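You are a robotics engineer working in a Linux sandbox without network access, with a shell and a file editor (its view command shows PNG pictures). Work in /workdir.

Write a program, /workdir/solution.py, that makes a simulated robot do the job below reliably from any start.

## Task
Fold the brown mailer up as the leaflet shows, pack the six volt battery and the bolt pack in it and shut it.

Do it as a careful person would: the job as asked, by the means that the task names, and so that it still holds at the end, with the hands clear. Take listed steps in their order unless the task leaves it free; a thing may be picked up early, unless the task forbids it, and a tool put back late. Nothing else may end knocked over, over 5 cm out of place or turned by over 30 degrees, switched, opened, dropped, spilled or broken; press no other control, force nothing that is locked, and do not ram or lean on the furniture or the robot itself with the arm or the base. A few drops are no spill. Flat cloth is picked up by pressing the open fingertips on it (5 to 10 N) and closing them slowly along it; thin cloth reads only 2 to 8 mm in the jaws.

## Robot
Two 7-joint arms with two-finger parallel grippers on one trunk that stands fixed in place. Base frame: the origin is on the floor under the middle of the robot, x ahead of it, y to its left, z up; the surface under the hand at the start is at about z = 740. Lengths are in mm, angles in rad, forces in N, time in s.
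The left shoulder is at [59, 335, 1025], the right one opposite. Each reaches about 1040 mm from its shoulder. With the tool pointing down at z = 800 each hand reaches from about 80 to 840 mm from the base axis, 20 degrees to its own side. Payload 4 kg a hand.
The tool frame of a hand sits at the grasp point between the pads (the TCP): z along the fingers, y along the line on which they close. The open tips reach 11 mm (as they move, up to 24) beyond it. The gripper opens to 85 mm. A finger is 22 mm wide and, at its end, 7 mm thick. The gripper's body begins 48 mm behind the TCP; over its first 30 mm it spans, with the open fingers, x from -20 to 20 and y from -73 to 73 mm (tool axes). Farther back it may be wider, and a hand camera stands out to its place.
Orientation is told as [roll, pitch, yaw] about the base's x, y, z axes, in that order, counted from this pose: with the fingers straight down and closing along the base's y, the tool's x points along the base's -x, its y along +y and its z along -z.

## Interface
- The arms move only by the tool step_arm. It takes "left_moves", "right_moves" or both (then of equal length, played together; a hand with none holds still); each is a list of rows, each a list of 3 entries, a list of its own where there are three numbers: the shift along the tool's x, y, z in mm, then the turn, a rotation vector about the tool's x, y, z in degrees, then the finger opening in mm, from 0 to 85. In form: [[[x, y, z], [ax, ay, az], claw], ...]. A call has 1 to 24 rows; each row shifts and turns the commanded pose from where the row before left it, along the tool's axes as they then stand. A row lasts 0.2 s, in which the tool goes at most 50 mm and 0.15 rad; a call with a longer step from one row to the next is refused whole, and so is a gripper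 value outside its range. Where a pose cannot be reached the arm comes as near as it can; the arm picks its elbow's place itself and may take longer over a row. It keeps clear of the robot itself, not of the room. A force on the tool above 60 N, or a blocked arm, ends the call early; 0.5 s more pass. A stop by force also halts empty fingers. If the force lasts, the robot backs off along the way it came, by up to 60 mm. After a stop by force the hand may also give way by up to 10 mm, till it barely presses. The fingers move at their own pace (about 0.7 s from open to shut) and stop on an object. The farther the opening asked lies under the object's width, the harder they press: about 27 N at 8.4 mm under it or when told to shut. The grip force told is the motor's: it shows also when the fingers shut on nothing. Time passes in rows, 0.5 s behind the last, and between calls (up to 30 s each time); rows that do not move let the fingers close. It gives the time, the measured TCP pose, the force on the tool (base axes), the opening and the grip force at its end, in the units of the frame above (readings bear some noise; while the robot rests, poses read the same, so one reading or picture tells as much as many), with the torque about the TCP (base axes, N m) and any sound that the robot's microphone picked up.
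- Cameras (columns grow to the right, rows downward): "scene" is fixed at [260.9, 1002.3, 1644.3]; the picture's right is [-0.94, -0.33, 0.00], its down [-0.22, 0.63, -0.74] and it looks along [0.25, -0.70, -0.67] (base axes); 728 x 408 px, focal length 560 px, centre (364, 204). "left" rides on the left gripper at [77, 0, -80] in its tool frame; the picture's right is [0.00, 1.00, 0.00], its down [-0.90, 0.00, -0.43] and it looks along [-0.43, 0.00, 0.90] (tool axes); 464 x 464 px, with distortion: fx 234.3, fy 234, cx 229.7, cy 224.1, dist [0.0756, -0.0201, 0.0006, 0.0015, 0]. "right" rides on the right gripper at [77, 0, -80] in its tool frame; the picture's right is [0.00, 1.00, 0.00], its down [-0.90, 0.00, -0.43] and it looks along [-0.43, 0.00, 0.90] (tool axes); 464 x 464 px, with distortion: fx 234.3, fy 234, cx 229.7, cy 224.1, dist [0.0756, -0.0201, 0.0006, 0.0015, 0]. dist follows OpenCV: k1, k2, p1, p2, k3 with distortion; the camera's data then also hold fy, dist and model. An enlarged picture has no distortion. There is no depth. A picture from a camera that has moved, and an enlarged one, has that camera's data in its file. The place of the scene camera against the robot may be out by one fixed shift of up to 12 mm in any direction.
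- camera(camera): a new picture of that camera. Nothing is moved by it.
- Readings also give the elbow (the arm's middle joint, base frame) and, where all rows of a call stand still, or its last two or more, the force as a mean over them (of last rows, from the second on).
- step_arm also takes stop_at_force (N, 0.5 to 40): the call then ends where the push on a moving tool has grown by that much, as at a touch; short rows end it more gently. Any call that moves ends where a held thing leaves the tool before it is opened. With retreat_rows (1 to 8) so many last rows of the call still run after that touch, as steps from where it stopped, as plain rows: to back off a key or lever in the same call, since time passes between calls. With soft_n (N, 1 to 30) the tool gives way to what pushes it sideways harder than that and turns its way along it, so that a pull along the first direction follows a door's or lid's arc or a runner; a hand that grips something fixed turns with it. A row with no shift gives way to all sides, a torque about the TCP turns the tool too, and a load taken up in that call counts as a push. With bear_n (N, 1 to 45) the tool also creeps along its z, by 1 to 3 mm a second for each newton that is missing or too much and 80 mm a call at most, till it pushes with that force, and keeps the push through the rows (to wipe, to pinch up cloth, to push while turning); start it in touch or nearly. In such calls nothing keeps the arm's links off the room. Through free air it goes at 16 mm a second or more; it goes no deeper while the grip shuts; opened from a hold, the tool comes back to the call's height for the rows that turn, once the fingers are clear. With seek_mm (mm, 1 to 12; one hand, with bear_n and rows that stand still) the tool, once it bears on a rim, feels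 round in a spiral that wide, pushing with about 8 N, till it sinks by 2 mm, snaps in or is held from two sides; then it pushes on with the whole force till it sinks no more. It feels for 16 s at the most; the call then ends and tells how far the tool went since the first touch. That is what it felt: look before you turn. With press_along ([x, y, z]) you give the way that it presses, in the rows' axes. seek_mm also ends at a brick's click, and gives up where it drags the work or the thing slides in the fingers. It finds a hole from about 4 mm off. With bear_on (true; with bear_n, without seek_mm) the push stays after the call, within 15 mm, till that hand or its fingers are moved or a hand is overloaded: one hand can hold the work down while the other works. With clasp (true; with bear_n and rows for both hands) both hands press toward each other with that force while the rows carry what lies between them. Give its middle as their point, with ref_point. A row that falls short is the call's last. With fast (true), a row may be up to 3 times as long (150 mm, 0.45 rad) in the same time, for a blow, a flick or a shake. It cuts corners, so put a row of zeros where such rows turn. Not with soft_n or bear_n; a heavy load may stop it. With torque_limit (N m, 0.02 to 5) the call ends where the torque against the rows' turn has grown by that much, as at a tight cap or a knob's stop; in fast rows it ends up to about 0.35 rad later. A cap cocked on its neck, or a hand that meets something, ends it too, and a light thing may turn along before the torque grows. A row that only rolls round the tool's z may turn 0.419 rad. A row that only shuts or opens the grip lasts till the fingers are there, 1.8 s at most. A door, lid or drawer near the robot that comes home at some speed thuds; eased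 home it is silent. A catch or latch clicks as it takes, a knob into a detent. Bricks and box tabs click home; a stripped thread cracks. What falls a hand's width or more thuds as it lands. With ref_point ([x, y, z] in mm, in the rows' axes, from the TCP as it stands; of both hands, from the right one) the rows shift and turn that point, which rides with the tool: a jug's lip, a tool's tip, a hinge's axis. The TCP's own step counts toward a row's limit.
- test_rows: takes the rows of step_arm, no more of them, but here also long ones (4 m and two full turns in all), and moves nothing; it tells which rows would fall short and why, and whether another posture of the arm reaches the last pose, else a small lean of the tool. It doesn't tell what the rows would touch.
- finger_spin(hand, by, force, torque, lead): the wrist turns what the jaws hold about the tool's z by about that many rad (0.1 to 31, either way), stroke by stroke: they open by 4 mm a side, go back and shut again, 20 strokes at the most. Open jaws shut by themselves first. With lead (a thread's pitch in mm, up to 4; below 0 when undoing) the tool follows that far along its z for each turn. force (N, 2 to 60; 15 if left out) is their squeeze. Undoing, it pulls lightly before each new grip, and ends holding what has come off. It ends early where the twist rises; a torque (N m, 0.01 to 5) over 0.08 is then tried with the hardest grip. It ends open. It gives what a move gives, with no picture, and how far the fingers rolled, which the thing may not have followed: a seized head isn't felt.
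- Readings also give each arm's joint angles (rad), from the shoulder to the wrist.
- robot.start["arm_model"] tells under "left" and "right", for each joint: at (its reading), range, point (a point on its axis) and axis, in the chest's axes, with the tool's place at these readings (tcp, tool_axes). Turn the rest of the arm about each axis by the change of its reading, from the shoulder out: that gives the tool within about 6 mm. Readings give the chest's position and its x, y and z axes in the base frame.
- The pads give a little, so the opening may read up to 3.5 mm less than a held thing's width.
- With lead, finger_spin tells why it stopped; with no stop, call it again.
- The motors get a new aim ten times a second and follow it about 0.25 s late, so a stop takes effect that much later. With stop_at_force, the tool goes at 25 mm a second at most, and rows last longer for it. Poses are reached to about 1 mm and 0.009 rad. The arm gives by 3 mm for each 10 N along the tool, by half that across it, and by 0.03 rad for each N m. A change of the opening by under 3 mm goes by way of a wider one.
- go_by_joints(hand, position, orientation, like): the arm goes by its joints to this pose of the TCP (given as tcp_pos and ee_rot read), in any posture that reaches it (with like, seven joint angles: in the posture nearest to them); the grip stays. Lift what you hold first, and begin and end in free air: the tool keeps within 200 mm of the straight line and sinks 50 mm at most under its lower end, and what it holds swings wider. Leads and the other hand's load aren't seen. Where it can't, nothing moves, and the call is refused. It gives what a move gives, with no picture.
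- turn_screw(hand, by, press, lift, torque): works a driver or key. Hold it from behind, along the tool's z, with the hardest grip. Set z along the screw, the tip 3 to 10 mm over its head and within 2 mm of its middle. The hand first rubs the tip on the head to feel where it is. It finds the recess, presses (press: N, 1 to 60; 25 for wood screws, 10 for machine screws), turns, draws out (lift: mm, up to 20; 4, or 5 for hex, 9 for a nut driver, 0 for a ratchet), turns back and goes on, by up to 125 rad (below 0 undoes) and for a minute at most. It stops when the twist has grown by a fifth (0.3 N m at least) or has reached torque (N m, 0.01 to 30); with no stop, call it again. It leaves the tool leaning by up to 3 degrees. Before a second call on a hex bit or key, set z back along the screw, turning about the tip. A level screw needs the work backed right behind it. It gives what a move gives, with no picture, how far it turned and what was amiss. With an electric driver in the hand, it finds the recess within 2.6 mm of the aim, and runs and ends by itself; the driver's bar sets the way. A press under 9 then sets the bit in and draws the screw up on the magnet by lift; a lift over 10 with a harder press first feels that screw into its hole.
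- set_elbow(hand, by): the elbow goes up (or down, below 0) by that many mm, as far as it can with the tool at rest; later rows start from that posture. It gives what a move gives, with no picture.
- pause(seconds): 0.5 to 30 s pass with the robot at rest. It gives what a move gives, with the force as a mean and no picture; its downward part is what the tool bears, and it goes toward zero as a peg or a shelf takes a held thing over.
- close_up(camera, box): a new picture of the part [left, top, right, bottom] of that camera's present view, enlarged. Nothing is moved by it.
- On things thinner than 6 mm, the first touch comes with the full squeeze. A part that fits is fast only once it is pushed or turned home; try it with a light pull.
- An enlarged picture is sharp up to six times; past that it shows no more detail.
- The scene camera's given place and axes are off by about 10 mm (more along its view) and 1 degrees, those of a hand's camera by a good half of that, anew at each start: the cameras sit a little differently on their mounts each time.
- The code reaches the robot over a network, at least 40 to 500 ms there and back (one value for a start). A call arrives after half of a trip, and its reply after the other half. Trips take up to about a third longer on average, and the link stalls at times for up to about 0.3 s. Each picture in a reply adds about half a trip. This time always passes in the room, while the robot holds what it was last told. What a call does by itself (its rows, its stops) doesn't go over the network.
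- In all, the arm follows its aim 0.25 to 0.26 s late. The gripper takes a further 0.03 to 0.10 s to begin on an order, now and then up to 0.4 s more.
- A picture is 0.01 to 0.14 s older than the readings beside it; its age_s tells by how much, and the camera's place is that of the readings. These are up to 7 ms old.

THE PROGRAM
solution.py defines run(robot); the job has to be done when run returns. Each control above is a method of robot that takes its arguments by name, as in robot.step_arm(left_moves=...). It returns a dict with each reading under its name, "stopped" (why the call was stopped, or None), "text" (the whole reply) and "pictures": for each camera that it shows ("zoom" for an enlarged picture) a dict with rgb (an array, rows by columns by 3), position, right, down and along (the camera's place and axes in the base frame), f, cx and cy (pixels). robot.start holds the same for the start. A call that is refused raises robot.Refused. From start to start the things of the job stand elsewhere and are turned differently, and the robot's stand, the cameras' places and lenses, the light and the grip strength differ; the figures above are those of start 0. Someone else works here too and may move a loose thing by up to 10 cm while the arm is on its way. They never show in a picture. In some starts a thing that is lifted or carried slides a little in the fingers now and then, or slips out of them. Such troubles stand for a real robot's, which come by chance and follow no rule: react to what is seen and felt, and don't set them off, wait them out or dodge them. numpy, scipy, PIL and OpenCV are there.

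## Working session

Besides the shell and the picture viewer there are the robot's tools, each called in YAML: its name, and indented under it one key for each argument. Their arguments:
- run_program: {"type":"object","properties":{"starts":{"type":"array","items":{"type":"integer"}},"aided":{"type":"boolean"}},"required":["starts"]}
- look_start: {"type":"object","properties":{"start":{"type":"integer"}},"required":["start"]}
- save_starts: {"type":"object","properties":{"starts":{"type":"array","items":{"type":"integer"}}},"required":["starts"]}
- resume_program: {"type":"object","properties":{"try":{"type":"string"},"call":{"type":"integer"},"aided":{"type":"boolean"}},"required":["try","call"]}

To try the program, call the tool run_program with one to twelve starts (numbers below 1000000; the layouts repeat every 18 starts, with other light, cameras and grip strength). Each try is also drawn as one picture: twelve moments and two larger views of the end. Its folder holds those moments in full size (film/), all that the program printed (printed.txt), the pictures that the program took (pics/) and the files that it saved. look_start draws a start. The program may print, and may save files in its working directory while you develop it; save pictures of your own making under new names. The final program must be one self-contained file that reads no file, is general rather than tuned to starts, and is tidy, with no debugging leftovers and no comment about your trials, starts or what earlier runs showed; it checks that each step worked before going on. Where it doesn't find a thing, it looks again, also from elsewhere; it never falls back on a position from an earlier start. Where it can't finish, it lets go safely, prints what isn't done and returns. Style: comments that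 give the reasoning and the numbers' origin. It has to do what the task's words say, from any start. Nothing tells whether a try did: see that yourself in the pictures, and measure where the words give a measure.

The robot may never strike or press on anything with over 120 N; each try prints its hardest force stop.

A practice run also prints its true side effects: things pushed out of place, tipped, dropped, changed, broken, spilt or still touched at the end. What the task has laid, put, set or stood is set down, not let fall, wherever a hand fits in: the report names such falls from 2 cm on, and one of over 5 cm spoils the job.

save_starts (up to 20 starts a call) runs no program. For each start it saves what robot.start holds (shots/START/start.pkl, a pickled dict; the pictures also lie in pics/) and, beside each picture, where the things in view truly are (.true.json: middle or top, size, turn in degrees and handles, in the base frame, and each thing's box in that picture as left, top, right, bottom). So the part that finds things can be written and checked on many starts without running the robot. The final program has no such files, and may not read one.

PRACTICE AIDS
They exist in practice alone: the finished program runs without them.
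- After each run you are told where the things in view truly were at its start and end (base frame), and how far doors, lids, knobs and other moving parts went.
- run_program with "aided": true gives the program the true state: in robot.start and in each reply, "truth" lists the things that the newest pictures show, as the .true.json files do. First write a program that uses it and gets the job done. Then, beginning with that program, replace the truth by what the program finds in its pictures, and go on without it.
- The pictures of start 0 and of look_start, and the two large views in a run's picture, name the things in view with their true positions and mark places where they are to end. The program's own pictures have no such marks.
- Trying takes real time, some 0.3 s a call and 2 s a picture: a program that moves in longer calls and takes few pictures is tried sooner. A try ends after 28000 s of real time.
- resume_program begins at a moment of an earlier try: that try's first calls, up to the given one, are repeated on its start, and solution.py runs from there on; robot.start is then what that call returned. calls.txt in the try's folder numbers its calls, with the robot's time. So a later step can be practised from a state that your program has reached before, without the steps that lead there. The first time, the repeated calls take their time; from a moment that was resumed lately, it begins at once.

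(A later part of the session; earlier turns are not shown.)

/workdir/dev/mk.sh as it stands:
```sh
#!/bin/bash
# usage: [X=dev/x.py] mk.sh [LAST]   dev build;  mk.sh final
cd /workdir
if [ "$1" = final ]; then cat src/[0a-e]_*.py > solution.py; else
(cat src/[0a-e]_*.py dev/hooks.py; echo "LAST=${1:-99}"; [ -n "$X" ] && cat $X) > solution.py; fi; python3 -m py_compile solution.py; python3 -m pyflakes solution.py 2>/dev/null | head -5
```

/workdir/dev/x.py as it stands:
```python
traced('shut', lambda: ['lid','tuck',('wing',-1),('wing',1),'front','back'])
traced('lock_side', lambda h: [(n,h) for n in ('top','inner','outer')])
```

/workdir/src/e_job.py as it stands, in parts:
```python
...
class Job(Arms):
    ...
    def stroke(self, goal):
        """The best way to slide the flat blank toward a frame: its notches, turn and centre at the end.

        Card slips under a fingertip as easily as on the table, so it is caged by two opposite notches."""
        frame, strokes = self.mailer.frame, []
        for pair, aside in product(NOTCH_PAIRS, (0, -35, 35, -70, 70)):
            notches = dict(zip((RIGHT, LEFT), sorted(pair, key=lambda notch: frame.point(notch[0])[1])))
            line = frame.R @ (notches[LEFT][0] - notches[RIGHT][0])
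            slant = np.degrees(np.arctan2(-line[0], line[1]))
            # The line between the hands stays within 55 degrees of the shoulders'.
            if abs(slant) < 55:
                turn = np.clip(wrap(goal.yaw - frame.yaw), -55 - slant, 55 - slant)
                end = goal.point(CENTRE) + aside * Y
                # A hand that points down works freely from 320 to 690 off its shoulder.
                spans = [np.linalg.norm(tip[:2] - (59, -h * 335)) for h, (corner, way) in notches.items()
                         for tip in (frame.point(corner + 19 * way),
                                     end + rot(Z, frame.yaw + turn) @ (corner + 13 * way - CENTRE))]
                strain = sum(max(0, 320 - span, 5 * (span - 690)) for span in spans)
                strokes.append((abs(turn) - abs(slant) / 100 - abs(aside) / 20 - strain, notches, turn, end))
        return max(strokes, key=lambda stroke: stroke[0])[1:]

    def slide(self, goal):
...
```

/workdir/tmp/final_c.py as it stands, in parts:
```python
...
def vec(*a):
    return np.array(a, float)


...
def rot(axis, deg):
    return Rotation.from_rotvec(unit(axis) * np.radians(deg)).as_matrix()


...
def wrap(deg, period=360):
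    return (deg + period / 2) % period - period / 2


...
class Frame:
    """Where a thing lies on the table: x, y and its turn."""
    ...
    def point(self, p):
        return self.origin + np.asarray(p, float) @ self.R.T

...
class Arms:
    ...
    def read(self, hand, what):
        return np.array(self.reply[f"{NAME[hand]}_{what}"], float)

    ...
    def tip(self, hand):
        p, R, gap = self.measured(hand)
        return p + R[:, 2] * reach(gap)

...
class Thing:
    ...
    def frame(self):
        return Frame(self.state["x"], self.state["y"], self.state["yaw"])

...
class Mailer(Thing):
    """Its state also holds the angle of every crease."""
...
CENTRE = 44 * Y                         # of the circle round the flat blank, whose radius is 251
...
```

View /workdir/runs/059_start2021/film.png

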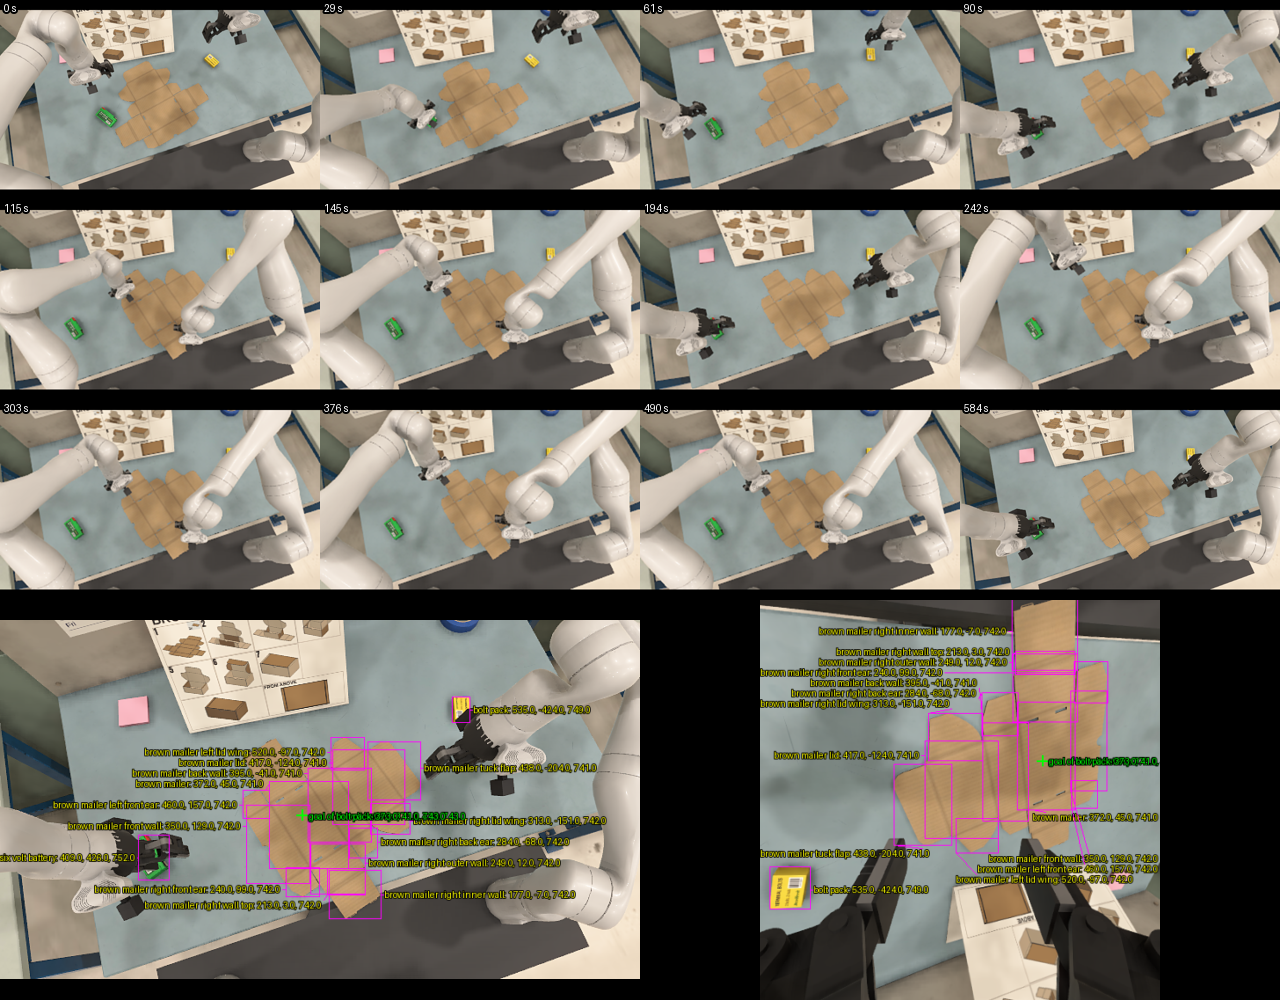

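```bash
cd /workdir && cat > tmp/f7.py <<'E'
import glob, sys, inspect
src=''.join(open(f).read() for f in sorted(glob.glob('/workdir/src/[0a-e]_*.py')))
exec(src)
np.set_printoptions(precision=1, suppress=True, linewidth=200)
rng=np.random.default_rng(0)
def spans(j,n,turn,end):
    f=j.mailer.frame
    return [np.linalg.norm(tip[:2] - (59, -h * 335)) for h, (corner, way) in n.items() for tip in (f.point(corner + 19 * way), end + rot(Z, f.yaw + turn) @ (corner + 13 * way - CENTRE))]
def sim(x,y,yaw,far,verbose=False):
    j=Job.__new__(Job); j.mailer=Mailer(); j.mailer.state.update(x=x,y=y,yaw=yaw); goal=Frame(min(480,far-275),44,180); S=[400]
    for k in range(7):
        f=j.mailer.frame; dx,dy,dt=goal.xyt-f.xyt
        if abs(dx)<25 and abs(dy)<85 and abs(wrap(dt))<8: return k,min(S),max(S)
        n,turn,end=j.stroke(goal); s=spans(j,n,turn,end); S+=s
        if verbose: print(f.xyt,round(turn,1),end,np.array(s),[n[h][0][:2] for h in n])
        t=turn-np.sign(turn)*min(abs(turn),rng.uniform(0,3)); place=end-rot(Z,f.yaw+t)@CENTRE+rng.normal(0,3,3)*(abs(turn)>3)
        j.mailer.state.update(x=place[0],y=place[1],yaw=f.yaw+t)
    return 9,min(S),max(S)
print(sim(372,45,195,660,True))
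R=[]
for i in range(1200):
    far=rng.uniform(645,800); yaw=rng.uniform(0,360); c=vec(rng.uniform(max(350,far-340),far-170),rng.uniform(-150,150),0)-rot(Z,yaw)@CENTRE
    R.append((far,)+sim(c[0],c[1],yaw,far))
R=np.array(R); print(np.bincount(R[:,1].astype(int))); print('stalls far',np.sort(R[R[:,1]==9,0])[::5])
print('min span pct',np.percentile(R[:,2],[0,1,5,25]),'max span',np.percentile(R[:,3],[75,95,99,100]))
E
python3 tmp/f7.py | cut -c1-200
```

```text
[372.  45. 195.] -1.6 [385.   0. 740.] [321.  330.6 481.2 487.6] [array([140.3,  55.5]), array([-140.3,  -55.5])]
[373.6  42.5 195. ] -1.6 [385.   0. 740.] [319.8 330.6 483.7 487.6] [array([140.3,  55.5]), array([-140.3,  -55.5])]
[373.6  42.5 195. ] -1.6 [385.   0. 740.] [319.8 330.6 483.7 487.6] [array([140.3,  55.5]), array([-140.3,  -55.5])]
[373.6  42.5 195. ] -1.6 [385.   0. 740.] [319.8 330.6 483.7 487.6] [array([140.3,  55.5]), array([-140.3,  -55.5])]
[373.6  42.5 195. ] -1.6 [385.   0. 740.] [319.8 330.6 483.7 487.6] [array([140.3,  55.5]), array([-140.3,  -55.5])]
[373.6  42.5 195. ] -1.6 [385.   0. 740.] [319.8 330.6 483.7 487.6] [array([140.3,  55.5]), array([-140.3,  -55.5])]
[374.7  42.8 193.5] -0.1 [385.   0. 740.] [322.  330.6 488.6 487.6] [array([140.3,  55.5]), array([-140.3,  -55.5])]
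(9, np.float64(319.79270178741916), np.float64(488.62359480946793))
[  5 575 513  94   4   0   0   0   0   9]
stalls far [645.3 651.1]
min span pct [226.4 251.  284.8 318.8] max span [615.9 663.5 689.4 698.9]
```

```bash
cd /workdir && python3 - <<'E'
p='src/e_job.py'; s=open(p).read()
old='''        frame, strokes = self.mailer.frame, []
        for pair, aside'''
new='''        frame, strokes = self.mailer.frame, []
        due = wrap(goal.yaw - frame.yaw)
        for pair, aside'''
assert s.count(old)==1; s=s.replace(old,new)
old='''                turn = np.clip(wrap(goal.yaw - frame.yaw), -55 - slant, 55 - slant)
'''
new='''                turn = np.clip(due, -55 - slant, 55 - slant)
'''
assert s.count(old)==1; s=s.replace(old,new)
old='''                strokes.append((abs(turn) - abs(slant) / 100 - abs(aside) / 20 - strain, notches, turn, end))
        return max(strokes, key=lambda stroke: stroke[0])[1:]
'''
new='''                # However easy, a stroke is of no use unless it ends the turn or gains 10 degrees.
                useful = abs(due - turn) < 4 or abs(turn) > 10
                strokes.append(((useful, abs(turn) - abs(slant) / 100 - abs(aside) / 20 - strain), notches, turn, end))
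        return max(strokes, key=lambda stroke: stroke[0])[1:]
'''
assert s.count(old)==1; s=s.replace(old,new)
open(p,'w').write(s)
E
python3 tmp/f7.py | cut -c1-200; awk 'length>120' src/*.py
```

```text
[372.  45. 195.] -15.0 [385.  70. 740.] [307.9 320.6 481.2 503. ] [array([ 78. , 221.8]), array([-140.3,  -55.5])]
(1, np.float64(307.92893795541056), np.float64(502.97588411374153))
[  5 571 526  94   4]
stalls far []
min span pct [226.4 249.  284.8 318.9] max span [618.  663.5 688.4 698.9]
```

```bash
cd /workdir && dev/mk.sh final; wc -l solution.py; md5sum solution.py; python3 -c "import solution"; cp solution.py tmp/final_d.py
```

```text
1403 solution.py
d4a90856448e5812180f7bd2146dfd29  solution.py
```

run_program:
  starts: [2021,2025,2026,2027,2028,2029,2030,2031,2032,2033]

```text
start 2021: the program ran to its end; ended at 790 s after 451 calls; force stops 0; side effects: none; picture: runs/060_start2021/film.png
truly, at the start (base frame, mm): brown mailer middle [347.0, 9.0, 741.0], turned -78.0 degrees; six volt battery middle [414.0, 269.0, 752.0], turned -146.0 degrees; brown mailer inside top [351.0, 10.0, 743.0], turned -78.0 degrees; bolt pack middle [533.0, -317.0, 749.0], turned 25.0 degrees; brown mailer left lid wing middle [496.0, 149.0, 741.0], turned to 0.0 degrees (shut 90.0, open 0.0); brown mailer left back ear middle [408.0, 138.0, 741.0], turned to 0.0 degrees (shut 90.0, open 0.0); brown mailer lid middle [518.0, 44.0, 741.0], turned to -0.0 degrees (shut 90.0, open 0.0); brown mailer tuck flap middle [599.0, 61.0, 741.0], turned to -0.0 degrees (shut 90.0, open 0.0); brown mailer left wall top middle [313.0, 170.0, 741.0], turned to 0.0 degrees (shut 90.0, open 0.0); brown mailer left inner wall middle [306.0, 206.0, 741.0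], turned to 0.0 degrees (shut 90.0, open 0.0); brown mailer left outer wall middle [321.0, 134.0, 741.0], turned to -0.0 degrees (shut 90.0, open 0.0); brown mailer back wall middle [433.0, 27.0, 741.0], turned to -0.0 degrees (shut 90.0, open 0.0); brown mailer right inner wall middle [388.0, -189.0, 741.0], turned to 0.0 degrees (shut 90.0, open 0.0); brown mailer right wall top middle [381.0, -153.0, 741.0], turned to 0.0 degrees (shut 90.0, open 0.0); leaflet middle [764.0, 44.0, 873.0], turned -97.0 degrees; brown mailer right back ear middle [455.0, -85.0, 741.0], turned to 0.0 degrees (shut 90.0, open 0.0)
truly, at the end (base frame, mm): brown mailer middle [439.0, -6.0, 741.0], turned -89.0 degrees; brown mailer left wall top middle [437.0, 85.0, 810.0], turned to 87.4 degrees (shut 90.0, open 0.0); brown mailer right wall top middle [442.0, -96.0, 809.0], turned to 91.3 degrees (shut 90.0, open 0.0); brown mailer left outer wall middle [437.0, 88.0, 776.0], turned to 89.6 degrees (shut 90.0, open 0.0); brown mailer right outer wall middle [442.0, -99.0, 776.0], turned to 89.6 degrees (shut 90.0, open 0.0); brown mailer left inner wall middle [437.0, 81.0, 776.0], turned to 92.0 degrees (shut 90.0, open 0.0); brown mailer left front ear middle [407.0, 84.0, 774.0], turned to 89.5 degrees (shut 90.0, open 0.0); brown mailer right inner wall middle [442.0, -92.0, 776.0], turned to 88.0 degrees (shut 90.0, open 0.0); brown mailer right lid wing middle [443.0, -88.0, 782.0], turned to 89.2 degrees (shut 90.0, open 0.0); brown mailer left lid wing middle [439.0, 75.0, 782.0], turned to 94.0 degrees (shut 90.0, open 0.0); brown mailer lid middle [440.0, -6.0, 807.0], turned to 91.4 degrees (shut 90.0, open 0.0); brown mailer back wall middle [493.0, -4.0, 776.0],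 turned to 91.1 degrees (shut 90.0, open 0.0); brown mailer tuck flap middle [388.0, -7.0, 774.0], turned to 88.3 degrees (shut 90.0, open 0.0); brown mailer front wall middle [385.0, -7.0, 775.0], turned to 89.1 degrees (shut 90.0, open 0.0); leaflet middle [764.0, 44.0, 873.0], turned -97.0 degrees; sticky notes middle [800.0, 390.0, 745.0], turned -99.0 degrees
truly, parts that move: brown mailer left lid wing turns from 90 (shut) to 0 (open) degrees: 0 at the start, 0 to 161.8 on the way, 94 at the end; brown mailer left back ear turns from 90 (shut) to 0 (open) degrees: 0 at the start, -45.6 to 155.4 on the way, 89.5 at the end; brown mailer lid turns from 90 (shut) to 0 (open) degrees: -0 at the start, -3.7 to 91.4 on the way, 91.4 at the end; brown mailer tuck flap turns from 90 (shut) to 0 (open) degrees: -0 at the start, -0 to 114.9 on the way, 88.3 at the end; brown mailer left wall top turns from 90 (shut) to 0 (open) degrees: 0 at the start, -0.9 to 99.1 on the way, 87.4 at the end; brown mailer left inner wall turns from 90 (shut) to 0 (open) degrees: 0 at the start, 0 to 110.4 on the way, 92 at the end; brown mailer left outer wall turns from 90 (shut) to 0 (open) degrees: -0 at the start, -2.5 to 90.4 on the way, 89.6 at the end; brown mailer back wall turns from 90 (shut) to 0 (open) degrees: -0 at the start, -0.4 to 152.5 on the way, 91.1 at the end
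The mailer is folded, packed and shut.

start 2025: the program ran to its end; ended at 817 s after 451 calls; force stops 0; side effects: none; picture: runs/060_start2025/film.png
truly, at the start (base frame, mm): brown mailer middle [463.0, -55.0, 741.0], turned -84.0 degrees; six volt battery middle [521.0, 342.0, 752.0], turned 170.0 degrees; brown mailer inside top [467.0, -54.0, 743.0], turned -84.0 degrees; bolt pack middle [652.0, -258.0, 749.0], turned 25.0 degrees; brown mailer right inner wall middle [482.0, -255.0, 741.0], turned to 0.0 degrees (shut 90.0, open 0.0); brown mailer right wall top middle [478.0, -219.0, 741.0], turned to 0.0 degrees (shut 90.0, open 0.0); brown mailer right back ear middle [560.0, -160.0, 741.0], turned to 0.0 degrees (shut 90.0, open 0.0); brown mailer right outer wall middle [475.0, -182.0, 741.0], turned to -0.0 degrees (shut 90.0, open 0.0); brown mailer right lid wing middle [646.0, -145.0, 741.0], turned to 0.0 degrees (shut 90.0, open 0.0); brown mailer right front ear middle [387.0, -176.0, 741.0], turned to -0.0 degrees (shut 90.0, open 0.0); brown mailer back wall middle [550.0, -46.0, 741.0], turned to -0.0 degrees (shut 90.0, open 0.0); brown mailer left inner wall middle [443.0, 146.0, 741.0], turned to 0.0 degrees (shut 90.0, open 0.0); brown mailer left wall top middle [447.0, 109.0, 741.0], turned to 0.0 degrees (shut 90.0, open 0.0); brown mailer lid middle [636.0, -38.0, 741.0], turned to -0.0 degrees (shut 90.0, open 0.0); brown mailer left outer wall middle [450.0, 72.0, 741.0], turned to -0.0 degrees (shut 90.0, open 0.0); brown mailer left back ear middle [538.0, 67.0, 741.0], turned to 0.0 degrees (shut 90.0, open 0.0)
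truly, at the end (base frame, mm): brown mailer middle [485.0, -7.0, 741.0], turned -89.0 degrees; brown mailer left wall top middle [483.0, 83.0, 810.0], turned to 88.6 degrees (shut 90.0, open 0.0); brown mailer right wall top middle [486.0, -98.0, 809.0], turned to 92.5 degrees (shut 90.0, open 0.0); brown mailer left outer wall middle [483.0, 86.0, 776.0], turned to 89.6 degrees (shut 90.0, open 0.0); brown mailer right outer wall middle [486.0, -101.0, 776.0], turned to 89.6 degrees (shut 90.0, open 0.0); brown mailer left inner wall middle [483.0, 79.0, 776.0], turned to 90.8 degrees (shut 90.0, open 0.0); brown mailer right front ear middle [456.0, -98.0, 775.0], turned to 90.0 degrees (shut 90.0, open 0.0); brown mailer left lid wing middle [485.0, 73.0, 782.0], turned to 93.8 degrees (shut 90.0, open 0.0); brown mailer right inner wall middle [486.0, -94.0, 776.0], turned to 86.9 degrees (shut 90.0, open 0.0); brown mailer right lid wing middle [488.0, -86.0, 782.0], turned to 96.7 degrees (shut 90.0, open 0.0); brown mailer lid middle [485.0, -7.0, 807.0], turned to 91.3 degrees (shut 90.0, open 0.0); brown mailer back wall middle [538.0, -7.0, 776.0], turned to 91.1 degrees (shut 90.0, open 0.0); brown mailer tuck flap middle [433.0, -8.0, 775.0], turned to 88.3 degrees (shut 90.0, open 0.0); brown mailer front wall middle [430.0, -8.0, 775.0], turned to 88.8 degrees (shut 90.0, open 0.0); leaflet middle [866.0, -29.0, 873.0], turned -99.0 degrees
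truly, parts that move: brown mailer right inner wall turns from 90 (shut) to 0 (open) degrees: 0 at the start, 0 to 101.2 on the way, 86.9 at the end; brown mailer right wall top turns from 90 (shut) to 0 (open) degrees: 0 at the start, 0 to 97.8 on the way, 92.5 at the end; brown mailer right back ear turns from 90 (shut) to 0 (open) degrees: 0 at the start, -42.9 to 158.6 on the way, 90 at the end; brown mailer right outer wall turns from 90 (shut) to 0 (open) degrees: -0 at the start, -0 to 90.4 on the way, 89.6 at the end; brown mailer right lid wing turns from 90 (shut) to 0 (open) degrees: 0 at the start, 0 to 166.5 on the way, 96.7 at the end; brown mailer right front ear turns from 90 (shut) to 0 (open) degrees: -0 at the start, -21.6 to 158.7 on the way, 90 at the end; brown mailer back wall turns from 90 (shut) to 0 (open) degrees: -0 at the start, -0.4 to 151.7 on the way, 91.1 at the end; brown mailer left inner wall turns from 90 (shut) to 0 (open) degrees: 0 at the start, 0 to 107.3 on the way, 90.8 at the end
The mailer is folded, packed and shut.

start 2026: the program ran to its end; ended at 820 s after 451 calls; force stops 0; side effects: none; picture: runs/060_start2026/film.png
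truly, at the start (base frame, mm): brown mailer middle [431.0, 26.0, 741.0], turned -78.0 degrees; six volt battery middle [589.0, 290.0, 752.0], turned -129.0 degrees; brown mailer inside top [435.0, 26.0, 743.0], turned -78.0 degrees; bolt pack middle [550.0, -287.0, 749.0], turned 13.0 degrees; brown mailer left back ear middle [492.0, 155.0, 741.0], turned to 0.0 degrees (shut 90.0, open 0.0); brown mailer left lid wing middle [580.0, 166.0, 741.0], turned to 0.0 degrees (shut 90.0, open 0.0); brown mailer left wall top middle [397.0, 187.0, 741.0], turned to 0.0 degrees (shut 90.0, open 0.0); brown mailer left outer wall middle [405.0, 150.0, 741.0], turned to -0.0 degrees (shut 90.0, open 0.0); brown mailer left inner wall middle [390.0, 223.0, 741.0], turned to 0.0 degrees (shut 90.0, open 0.0); brown mailer right inner wall middle [472.0, -172.0, 741.0], turned to 0.0 degrees (shut 90.0, open 0.0); brown mailer back wall middle [517.0, 44.0, 741.0], turned to -0.0 degrees (shut 90.0, open 0.0); brown mailer right wall top middle [465.0, -136.0, 741.0], turned to 0.0 degrees (shut 90.0, open 0.0); brown mailer lid middle [602.0, 61.0, 741.0], turned to -0.0 degrees (shut 90.0, open 0.0); brown mailer right outer wall middle [457.0, -99.0, 741.0], turned to -0.0 degrees (shut 90.0, open 0.0); brown mailer left front ear middle [323.0, 119.0, 741.0], turned to -0.0 degrees (shut 90.0, open 0.0); brown mailer right back ear middle [539.0, -68.0, 741.0], turned to 0.0 degrees (shut 90.0, open 0.0)
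truly, at the end (base frame, mm): brown mailer middle [489.0, -1.0, 741.0], turned -88.0 degrees; brown mailer left wall top middle [485.0, 89.0, 810.0], turned to 89.9 degrees (shut 90.0, open 0.0); brown mailer right wall top middle [493.0, -92.0, 809.0], turned to 90.8 degrees (shut 90.0, open 0.0); brown mailer left outer wall middle [485.0, 92.0, 776.0], turned to 89.6 degrees (shut 90.0, open 0.0); brown mailer right outer wall middle [493.0, -95.0, 776.0], turned to 89.6 degrees (shut 90.0, open 0.0); brown mailer left inner wall middle [486.0, 85.0, 776.0], turned to 89.5 degrees (shut 90.0, open 0.0); brown mailer right inner wall middle [493.0, -88.0, 776.0], turned to 88.5 degrees (shut 90.0, open 0.0); brown mailer right lid wing middle [494.0, -81.0, 782.0], turned to 94.6 degrees (shut 90.0, open 0.0); brown mailer lid middle [490.0, -1.0, 807.0], turned to 91.3 degrees (shut 90.0, open 0.0); brown mailer back wall middle [543.0, 1.0, 776.0], turned to 91.1 degrees (shut 90.0, open 0.0); brown mailer tuck flap middle [438.0, -4.0, 774.0], turned to 88.3 degrees (shut 90.0, open 0.0); brown mailer front wall middle [435.0, -4.0, 775.0], turned to 89.1 degrees (shut 90.0, open 0.0); leaflet middle [877.0, 26.0, 873.0], turned -80.0 degrees
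truly, parts that move: brown mailer left back ear turns from 90 (shut) to 0 (open) degrees: 0 at the start, -43 to 158.1 on the way, 89.5 at the end; brown mailer left lid wing turns from 90 (shut) to 0 (open) degrees: 0 at the start, 0 to 163.1 on the way, 94 at the end; brown mailer left wall top turns from 90 (shut) to 0 (open) degrees: 0 at the start, -0.9 to 98.6 on the way, 89.9 at the end; brown mailer left outer wall turns from 90 (shut) to 0 (open) degrees: -0 at the start, -2.4 to 90.5 on the way, 89.6 at the end; brown mailer left inner wall turns from 90 (shut) to 0 (open) degrees: 0 at the start, 0 to 106.8 on the way, 89.5 at the end; brown mailer right inner wall turns from 90 (shut) to 0 (open) degrees: 0 at the start, 0 to 100.7 on the way, 88.5 at the end; brown mailer back wall turns from 90 (shut) to 0 (open) degrees: -0 at the start, -0.3 to 151.8 on the way, 91.1 at the end; brown mailer right wall top turns from 90 (shut) to 0 (open) degrees: 0 at the start, 0 to 97.5 on the way, 90.8 at the end
The mailer is folded, packed and shut.

start 2027: the program ran to its end; ended at 810 s after 441 calls; force stops 0; side effects: none; picture: runs/060_start2027/film.png
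truly, at the start (base frame, mm): brown mailer middle [444.0, -46.0, 741.0], turned -127.0 degrees; six volt battery middle [568.0, 390.0, 752.0], turned -52.0 degrees; brown mailer inside top [447.0, -48.0, 743.0], turned -127.0 degrees; bolt pack middle [380.0, -338.0, 749.0], turned -175.0 degrees; brown mailer right lid wing middle [520.0, -236.0, 741.0], turned to 0.0 degrees (shut 90.0, open 0.0); brown mailer right back ear middle [445.0, -189.0, 741.0], turned to 0.0 degrees (shut 90.0, open 0.0); brown mailer right wall top middle [345.0, -178.0, 741.0], turned to 0.0 degrees (shut 90.0, open 0.0); brown mailer lid middle [584.0, -150.0, 741.0], turned to -0.0 degrees (shut 90.0, open 0.0); brown mailer right outer wall middle [368.0, -148.0, 741.0], turned to -0.0 degrees (shut 90.0, open 0.0); brown mailer left front ear middle [442.0, 98.0, 741.0], turned to -0.0 degrees (shut 90.0, open 0.0); brown mailer right inner wall middle [323.0, -207.0, 741.0], turned to 0.0 degrees (shut 90.0, open 0.0); brown mailer back wall middle [514.0, -98.0, 741.0], turned to -0.0 degrees (shut 90.0, open 0.0); brown mailer tuck flap middle [650.0, -199.0, 741.0], turned to -0.0 degrees (shut 90.0, open 0.0); brown mailer left wall top middle [542.0, 87.0, 741.0], turned to 0.0 degrees (shut 90.0, open 0.0); brown mailer left outer wall middle [520.0, 57.0, 741.0], turned to -0.0 degrees (shut 90.0, open 0.0); brown mailer left inner wall middle [564.0, 116.0, 741.0], turned to 0.0 degrees (shut 90.0, open 0.0)
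truly, at the end (base frame, mm): brown mailer middle [490.0, -7.0, 741.0], turned -86.0 degrees; brown mailer left wall top middle [485.0, 83.0, 809.0], turned to 91.7 degrees (shut 90.0, open 0.0); brown mailer right wall top middle [496.0, -97.0, 809.0], turned to 92.1 degrees (shut 90.0, open 0.0); brown mailer right outer wall middle [496.0, -100.0, 776.0], turned to 89.6 degrees (shut 90.0, open 0.0); brown mailer left outer wall middle [484.0, 86.0, 776.0], turned to 89.6 degrees (shut 90.0, open 0.0); brown mailer right front ear middle [465.0, -99.0, 775.0], turned to 89.9 degrees (shut 90.0, open 0.0); brown mailer right inner wall middle [496.0, -93.0, 776.0], turned to 87.3 degrees (shut 90.0, open 0.0); brown mailer left inner wall middle [485.0, 79.0, 776.0], turned to 87.7 degrees (shut 90.0, open 0.0); brown mailer left front ear middle [454.0, 81.0, 775.0], turned to 89.5 degrees (shut 90.0, open 0.0); brown mailer left lid wing middle [487.0, 73.0, 782.0], turned to 94.2 degrees (shut 90.0, open 0.0); brown mailer lid middle [491.0, -7.0, 807.0], turned to 91.3 degrees (shut 90.0, open 0.0); brown mailer tuck flap middle [439.0, -10.0, 774.0], turned to 88.3 degrees (shut 90.0, open 0.0); brown mailer front wall middle [436.0, -11.0, 775.0], turned to 88.5 degrees (shut 90.0, open 0.0); brown mailer back wall middle [544.0, -4.0, 776.0], turned to 91.1 degrees (shut 90.0, open 0.0); leaflet middle [810.0, -61.0, 873.0], turned -91.0 degrees; masking tape middle [860.0, -440.0, 752.0], turned -78.0 degrees
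truly, parts that move: brown mailer right lid wing turns from 90 (shut) to 0 (open) degrees: 0 at the start, 0 to 163.4 on the way, 95 at the end; brown mailer right back ear turns from 90 (shut) to 0 (open) degrees: 0 at the start, -43.7 to 158.3 on the way, 90 at the end; brown mailer right wall top turns from 90 (shut) to 0 (open) degrees: 0 at the start, 0 to 98 on the way, 92.1 at the end; brown mailer lid turns from 90 (shut) to 0 (open) degrees: -0 at the start, -3.3 to 91.4 on the way, 91.3 at the end; brown mailer right outer wall turns from 90 (shut) to 0 (open) degrees: -0 at the start, -0 to 90.4 on the way, 89.6 at the end; brown mailer left front ear turns from 90 (shut) to 0 (open) degrees: -0 at the start, -25.3 to 158.1 on the way, 89.5 at the end; brown mailer right inner wall turns from 90 (shut) to 0 (open) degrees: 0 at the start, 0 to 108.5 on the way, 87.3 at the end; brown mailer back wall turns from 90 (shut) to 0 (open) degrees: -0 at the start, -0.3 to 151.9 on the way, 91.1 at the end
The mailer is folded, packed and shut.

start 2028: the program ran to its end; ended at 729 s after 435 calls; force stops 0; side effects: none; picture: runs/060_start2028/film.png
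truly, at the start (base frame, mm): brown mailer middle [428.0, 70.0, 741.0], turned -70.0 degrees; six volt battery middle [514.0, 437.0, 752.0], turned -26.0 degrees; brown mailer inside top [431.0, 71.0, 743.0], turned -70.0 degrees; bolt pack middle [583.0, -198.0, 749.0], turned 75.0 degrees; brown mailer right inner wall middle [497.0, -119.0, 741.0], turned to 0.0 degrees (shut 90.0, open 0.0); brown mailer right wall top middle [485.0, -85.0, 741.0], turned to 0.0 degrees (shut 90.0, open 0.0); brown mailer right outer wall middle [472.0, -50.0, 741.0], turned to -0.0 degrees (shut 90.0, open 0.0); brown mailer right back ear middle [548.0, -7.0, 741.0], turned to 0.0 degrees (shut 90.0, open 0.0); brown mailer right front ear middle [386.0, -67.0, 741.0], turned to -0.0 degrees (shut 90.0, open 0.0); brown mailer left lid wing middle [554.0, 231.0, 741.0], turned to 0.0 degrees (shut 90.0, open 0.0); brown mailer left back ear middle [470.0, 207.0, 741.0], turned to 0.0 degrees (shut 90.0, open 0.0); brown mailer left inner wall middle [358.0, 259.0, 741.0], turned to 0.0 degrees (shut 90.0, open 0.0); brown mailer left wall top middle [371.0, 225.0, 741.0], turned to 0.0 degrees (shut 90.0, open 0.0); brown mailer right lid wing middle [628.0, 29.0, 741.0], turned to 0.0 degrees (shut 90.0, open 0.0); brown mailer left outer wall middle [384.0, 190.0, 741.0], turned to -0.0 degrees (shut 90.0, open 0.0); brown mailer back wall middle [510.0, 100.0, 741.0], turned to -0.0 degrees (shut 90.0, open 0.0)
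truly, at the end (base frame, mm): brown mailer middle [486.0, 0.0, 741.0], turned -89.0 degrees; brown mailer left wall top middle [484.0, 90.0, 810.0], turned to 89.4 degrees (shut 90.0, open 0.0); brown mailer right wall top middle [488.0, -90.0, 810.0], turned to 89.5 degrees (shut 90.0, open 0.0); brown mailer left outer wall middle [484.0, 93.0, 776.0], turned to 89.6 degrees (shut 90.0, open 0.0); brown mailer right outer wall middle [488.0, -94.0, 776.0], turned to 89.6 degrees (shut 90.0, open 0.0); brown mailer left inner wall middle [484.0, 86.0, 776.0], turned to 89.9 degrees (shut 90.0, open 0.0); brown mailer left lid wing middle [486.0, 80.0, 782.0], turned to 95.1 degrees (shut 90.0, open 0.0); brown mailer right front ear middle [457.0, -91.0, 775.0], turned to 89.8 degrees (shut 90.0, open 0.0); brown mailer right inner wall middle [488.0, -87.0, 776.0], turned to 89.9 degrees (shut 90.0, open 0.0); brown mailer right lid wing middle [489.0, -80.0, 782.0], turned to 94.2 degrees (shut 90.0, open 0.0); brown mailer lid middle [486.0, 0.0, 807.0], turned to 91.3 degrees (shut 90.0, open 0.0); brown mailer back wall middle [539.0, 1.0, 776.0], turned to 91.1 degrees (shut 90.0, open 0.0); brown mailer tuck flap middle [434.0, -1.0, 774.0], turned to 88.3 degrees (shut 90.0, open 0.0); brown mailer front wall middle [431.0, -1.0, 775.0], turned to 88.4 degrees (shut 90.0, open 0.0); leaflet middle [863.0, 39.0, 873.0], turned -104.0 degrees
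truly, parts that move: brown mailer right inner wall turns from 90 (shut) to 0 (open) degrees: 0 at the start, 0 to 107.5 on the way, 89.9 at the end; brown mailer right wall top turns from 90 (shut) to 0 (open) degrees: 0 at the start, 0 to 98.8 on the way, 89.5 at the end; brown mailer right outer wall turns from 90 (shut) to 0 (open) degrees: -0 at the start, -0 to 90.4 on the way, 89.6 at the end; brown mailer right back ear turns from 90 (shut) to 0 (open) degrees: 0 at the start, -41.8 to 156.8 on the way, 89.9 at the end; brown mailer right front ear turns from 90 (shut) to 0 (open) degrees: -0 at the start, -25.3 to 164.1 on the way, 89.8 at the end; brown mailer left lid wing turns from 90 (shut) to 0 (open) degrees: 0 at the start, 0 to 164.1 on the way, 95.1 at the end; brown mailer left back ear turns from 90 (shut) to 0 (open) degrees: 0 at the start, -41.8 to 160 on the way, 89.5 at the end; brown mailer left inner wall turns from 90 (shut) to 0 (open) degrees: 0 at the start, 0 to 109.6 on the way, 89.9 at the end
The mailer is folded, packed and shut.

start 2029: the program ran to its end; ended at 723 s after 448 calls; force stops 0; side effects: none; picture: runs/060_start2029/film.png
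truly, at the start (base frame, mm): brown mailer middle [509.0, -38.0, 741.0], turned -27.0 degrees; six volt battery middle [420.0, 260.0, 752.0], turned 86.0 degrees; brown mailer inside top [511.0, -35.0, 743.0], turned -27.0 degrees; bolt pack middle [681.0, -383.0, 749.0], turned 10.0 degrees; brown mailer right front ear middle [572.0, -167.0, 741.0], turned to -0.0 degrees (shut 90.0, open 0.0); brown mailer left lid wing middle [492.0, 165.0, 741.0], turned to 0.0 degrees (shut 90.0, open 0.0); brown mailer front wall middle [470.0, -117.0, 741.0], turned to 0.0 degrees (shut 90.0, open 0.0); brown mailer tuck flap middle [625.0, 191.0, 741.0], turned to -0.0 degrees (shut 90.0, open 0.0); brown mailer lid middle [588.0, 117.0, 741.0], turned to -0.0 degrees (shut 90.0, open 0.0); brown mailer left back ear middle [447.0, 90.0, 741.0], turned to 0.0 degrees (shut 90.0, open 0.0); brown mailer right outer wall middle [623.0, -96.0, 741.0], turned to -0.0 degrees (shut 90.0, open 0.0); brown mailer left front ear middle [369.0, -64.0, 741.0], turned to -0.0 degrees (shut 90.0, open 0.0); brown mailer back wall middle [549.0, 40.0, 741.0], turned to -0.0 degrees (shut 90.0, open 0.0); brown mailer right wall top middle [656.0, -113.0, 741.0], turned to 0.0 degrees (shut 90.0, open 0.0); brown mailer right inner wall middle [689.0, -129.0, 741.0], turned to 0.0 degrees (shut 90.0, open 0.0); brown mailer left outer wall middle [396.0, 19.0, 741.0], turned to -0.0 degrees (shut 90.0, open 0.0)
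truly, at the end (base frame, mm): brown mailer middle [491.0, -3.0, 741.0], turned -89.0 degrees; brown mailer left wall top middle [488.0, 87.0, 810.0], turned to 88.8 degrees (shut 90.0, open 0.0); brown mailer right wall top middle [493.0, -93.0, 809.0], turned to 92.1 degrees (shut 90.0, open 0.0); brown mailer left outer wall middle [488.0, 90.0, 776.0], turned to 89.6 degrees (shut 90.0, open 0.0); brown mailer right outer wall middle [493.0, -97.0, 776.0], turned to 89.6 degrees (shut 90.0, open 0.0); brown mailer left inner wall middle [488.0, 83.0, 776.0], turned to 90.6 degrees (shut 90.0, open 0.0); brown mailer left front ear middle [457.0, 86.0, 775.0], turned to 89.5 degrees (shut 90.0, open 0.0); brown mailer right front ear middle [461.0, -94.0, 775.0], turned to 89.7 degrees (shut 90.0, open 0.0); brown mailer right inner wall middle [493.0, -90.0, 776.0], turned to 87.3 degrees (shut 90.0, open 0.0); brown mailer right lid wing middle [494.0, -83.0, 782.0], turned to 95.4 degrees (shut 90.0, open 0.0); brown mailer lid middle [491.0, -3.0, 807.0], turned to 91.3 degrees (shut 90.0, open 0.0); brown mailer back wall middle [544.0, -2.0, 776.0], turned to 91.1 degrees (shut 90.0, open 0.0); brown mailer tuck flap middle [439.0, -4.0, 774.0], turned to 88.2 degrees (shut 90.0, open 0.0); brown mailer front wall middle [435.0, -5.0, 775.0], turned to 86.9 degrees (shut 90.0, open 0.0); leaflet middle [887.0, -46.0, 873.0], turned -94.0 degrees
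truly, parts that move: brown mailer right front ear turns from 90 (shut) to 0 (open) degrees: -0 at the start, -24.4 to 156.8 on the way, 89.7 at the end; brown mailer left lid wing turns from 90 (shut) to 0 (open) degrees: 0 at the start, 0 to 164.7 on the way, 95.3 at the end; brown mailer front wall turns from 90 (shut) to 0 (open) degrees: 0 at the start, 0 to 145.4 on the way, 86.9 at the end; brown mailer tuck flap turns from 90 (shut) to 0 (open) degrees: -0 at the start, -0 to 112.9 on the way, 88.2 at the end; brown mailer lid turns from 90 (shut) to 0 (open) degrees: -0 at the start, -4.1 to 91.4 on the way, 91.3 at the end; brown mailer left back ear turns from 90 (shut) to 0 (open) degrees: 0 at the start, -37.4 to 159.1 on the way, 89.5 at the end; brown mailer right outer wall turns from 90 (shut) to 0 (open) degrees: -0 at the start, -0 to 90.4 on the way, 89.6 at the end; brown mailer left front ear turns from 90 (shut) to 0 (open) degrees: -0 at the start, -24.4 to 158.1 on the way, 89.5 at the end
The mailer is folded, packed and shut.

start 2030: the program ran to its end; ended at 771 s after 441 calls; force stops 0; side effects: none; picture: runs/060_start2030/film.png
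truly, at the start (base frame, mm): brown mailer middle [422.0, 74.0, 741.0], turned -173.0 degrees; six volt battery middle [314.0, 368.0, 752.0], turned 53.0 degrees; brown mailer inside top [422.0, 70.0, 743.0], turned -173.0 degrees; bolt pack middle [382.0, -329.0, 749.0], turned -57.0 degrees; brown mailer tuck flap middle [452.0, -181.0, 741.0], turned to -0.0 degrees (shut 90.0, open 0.0); brown mailer left front ear middle [525.0, 174.0, 741.0], turned to -0.0 degrees (shut 90.0, open 0.0); brown mailer left lid wing middle [549.0, -86.0, 741.0], turned to 0.0 degrees (shut 90.0, open 0.0); brown mailer lid middle [443.0, -99.0, 741.0], turned to -0.0 degrees (shut 90.0, open 0.0); brown mailer front wall middle [411.0, 161.0, 741.0], turned to 0.0 degrees (shut 90.0, open 0.0); brown mailer left outer wall middle [548.0, 89.0, 741.0], turned to -0.0 degrees (shut 90.0, open 0.0); brown mailer left wall top middle [585.0, 94.0, 741.0], turned to 0.0 degrees (shut 90.0, open 0.0); brown mailer left back ear middle [545.0, 2.0, 741.0], turned to 0.0 degrees (shut 90.0, open 0.0); brown mailer back wall middle [432.0, -13.0, 741.0], turned to -0.0 degrees (shut 90.0, open 0.0); brown mailer right lid wing middle [336.0, -112.0, 741.0], turned to 0.0 degrees (shut 90.0, open 0.0); brown mailer left inner wall middle [622.0, 98.0, 741.0], turned to 0.0 degrees (shut 90.0, open 0.0); brown mailer right front ear middle [298.0, 147.0, 741.0], turned to -0.0 degrees (shut 90.0, open 0.0)
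truly, at the end (base frame, mm): brown mailer middle [430.0, -7.0, 741.0], turned -89.0 degrees; brown mailer left wall top middle [429.0, 83.0, 810.0], turned to 89.9 degrees (shut 90.0, open 0.0); brown mailer right wall top middle [431.0, -97.0, 809.0], turned to 92.2 degrees (shut 90.0, open 0.0); brown mailer left outer wall middle [429.0, 86.0, 776.0], turned to 89.6 degrees (shut 90.0, open 0.0); brown mailer right outer wall middle [431.0, -101.0, 776.0], turned to 89.6 degrees (shut 90.0, open 0.0); brown mailer left front ear middle [398.0, 82.0, 775.0], turned to 89.6 degrees (shut 90.0, open 0.0); brown mailer left inner wall middle [429.0, 79.0, 776.0], turned to 89.5 degrees (shut 90.0, open 0.0); brown mailer right front ear middle [400.0, -98.0, 775.0], turned to 89.9 degrees (shut 90.0, open 0.0); brown mailer right inner wall middle [431.0, -94.0, 776.0], turned to 87.2 degrees (shut 90.0, open 0.0); brown mailer left lid wing middle [431.0, 73.0, 782.0], turned to 93.3 degrees (shut 90.0, open 0.0); brown mailer right lid wing middle [433.0, -87.0, 782.0], turned to 94.2 degrees (shut 90.0, open 0.0); brown mailer lid middle [431.0, -7.0, 807.0], turned to 91.3 degrees (shut 90.0, open 0.0); brown mailer back wall middle [484.0, -7.0, 776.0], turned to 91.1 degrees (shut 90.0, open 0.0); brown mailer tuck flap middle [379.0, -8.0, 774.0], turned to 88.3 degrees (shut 90.0, open 0.0); brown mailer front wall middle [375.0, -8.0, 775.0], turned to 87.2 degrees (shut 90.0, open 0.0); leaflet middle [761.0, 90.0, 873.0], turned -95.0 degrees
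truly, parts that move: brown mailer tuck flap turns from 90 (shut) to 0 (open) degrees: -0 at the start, -1.1 to 114.7 on the way, 88.3 at the end; brown mailer left front ear turns from 90 (shut) to 0 (open) degrees: -0 at the start, -25.6 to 157.9 on the way, 89.6 at the end; brown mailer left lid wing turns from 90 (shut) to 0 (open) degrees: 0 at the start, 0 to 160.8 on the way, 93.3 at the end; brown mailer lid turns from 90 (shut) to 0 (open) degrees: -0 at the start, -3.7 to 91.4 on the way, 91.3 at the end; brown mailer front wall turns from 90 (shut) to 0 (open) degrees: 0 at the start, 0 to 145.8 on the way, 87.2 at the end; brown mailer left outer wall turns from 90 (shut) to 0 (open) degrees: -0 at the start, -3.2 to 90.4 on the way, 89.6 at the end; brown mailer left wall top turns from 90 (shut) to 0 (open) degrees: 0 at the start, -0.8 to 98.3 on the way, 89.9 at the end; brown mailer left back ear turns from 90 (shut) to 0 (open) degrees: 0 at the start, -43.4 to 158.7 on the way, 89.5 at the end
The mailer is folded, packed and shut.

start 2031: the program ran to its end; ended at 683 s after 448 calls; force stops 0; side effects: none; picture: runs/060_start2031/film.png
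truly, at the start (base frame, mm): brown mailer middle [485.0, 98.0, 741.0], turned -164.0 degrees; six volt battery middle [531.0, 325.0, 752.0], turned 2.0 degrees; brown mailer inside top [486.0, 94.0, 743.0], turned -164.0 degrees; bolt pack middle [579.0, -325.0, 749.0], turned -10.0 degrees; brown mailer lid middle [533.0, -70.0, 741.0], turned to -0.0 degrees (shut 90.0, open 0.0); brown mailer tuck flap middle [557.0, -149.0, 741.0], turned to -0.0 degrees (shut 90.0, open 0.0); brown mailer right lid wing middle [430.0, -100.0, 741.0], turned to 0.0 degrees (shut 90.0, open 0.0); brown mailer back wall middle [509.0, 13.0, 741.0], turned to -0.0 degrees (shut 90.0, open 0.0); brown mailer left lid wing middle [636.0, -40.0, 741.0], turned to 0.0 degrees (shut 90.0, open 0.0); brown mailer left front ear middle [570.0, 212.0, 741.0], turned to -0.0 degrees (shut 90.0, open 0.0); brown mailer right back ear middle [400.0, -17.0, 741.0], turned to 0.0 degrees (shut 90.0, open 0.0); brown mailer front wall middle [460.0, 182.0, 741.0], turned to 0.0 degrees (shut 90.0, open 0.0); brown mailer left back ear middle [618.0, 46.0, 741.0], turned to 0.0 degrees (shut 90.0, open 0.0); brown mailer left outer wall middle [607.0, 133.0, 741.0], turned to -0.0 degrees (shut 90.0, open 0.0); brown mailer left wall top middle [643.0, 144.0, 741.0], turned to 0.0 degrees (shut 90.0, open 0.0); brown mailer right outer wall middle [362.0, 62.0, 741.0], turned to -0.0 degrees (shut 90.0, open 0.0)
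truly, at the end (base frame, mm): brown mailer middle [495.0, -11.0, 741.0], turned -86.0 degrees; brown mailer left wall top middle [488.0, 79.0, 810.0], turned to 90.0 degrees (shut 90.0, open 0.0); brown mailer right wall top middle [502.0, -101.0, 809.0], turned to 92.5 degrees (shut 90.0, open 0.0); brown mailer left outer wall middle [488.0, 82.0, 776.0], turned to 89.6 degrees (shut 90.0, open 0.0); brown mailer right outer wall middle [502.0, -104.0, 776.0], turned to 89.6 degrees (shut 90.0, open 0.0); brown mailer left inner wall middle [488.0, 75.0, 776.0], turned to 89.4 degrees (shut 90.0, open 0.0); brown mailer right inner wall middle [501.0, -97.0, 776.0], turned to 86.9 degrees (shut 90.0, open 0.0); brown mailer left front ear middle [458.0, 77.0, 774.0], turned to 89.5 degrees (shut 90.0, open 0.0); brown mailer left lid wing middle [490.0, 69.0, 782.0], turned to 94.2 degrees (shut 90.0, open 0.0); brown mailer right lid wing middle [503.0, -91.0, 782.0], turned to 93.0 degrees (shut 90.0, open 0.0); brown mailer lid middle [495.0, -11.0, 807.0], turned to 91.3 degrees (shut 90.0, open 0.0); brown mailer back wall middle [548.0, -7.0, 776.0], turned to 91.1 degrees (shut 90.0, open 0.0); brown mailer tuck flap middle [444.0, -15.0, 774.0], turned to 88.3 degrees (shut 90.0, open 0.0); brown mailer front wall middle [441.0, -15.0, 775.0], turned to 89.2 degrees (shut 90.0, open 0.0); leaflet middle [846.0, 110.0, 873.0], turned -77.0 degrees
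truly, parts that move: brown mailer lid turns from 90 (shut) to 0 (open) degrees: -0 at the start, -4.1 to 91.4 on the way, 91.3 at the end; brown mailer tuck flap turns from 90 (shut) to 0 (open) degrees: -0 at the start, -0 to 115.1 on the way, 88.3 at the end; brown mailer right lid wing turns from 90 (shut) to 0 (open) degrees: 0 at the start, 0 to 160.2 on the way, 93 at the end; brown mailer back wall turns from 90 (shut) to 0 (open) degrees: -0 at the start, -0.3 to 151.3 on the way, 91.1 at the end; brown mailer left lid wing turns from 90 (shut) to 0 (open) degrees: 0 at the start, 0 to 162.9 on the way, 94.2 at the end; brown mailer left front ear turns from 90 (shut) to 0 (open) degrees: -0 at the start, -24.5 to 157.5 on the way, 89.5 at the end; brown mailer right back ear turns from 90 (shut) to 0 (open) degrees: 0 at the start, -41.1 to 156.7 on the way, 89.7 at the end; brown mailer front wall turns from 90 (shut) to 0 (open) degrees: 0 at the start, 0 to 145.4 on the way, 89.2 at the end
The mailer is folded, packed and shut.

start 2032: the program ran to its end; ended at 891 s after 471 calls; force stops 0; side effects: none; picture: runs/060_start2032/film.png
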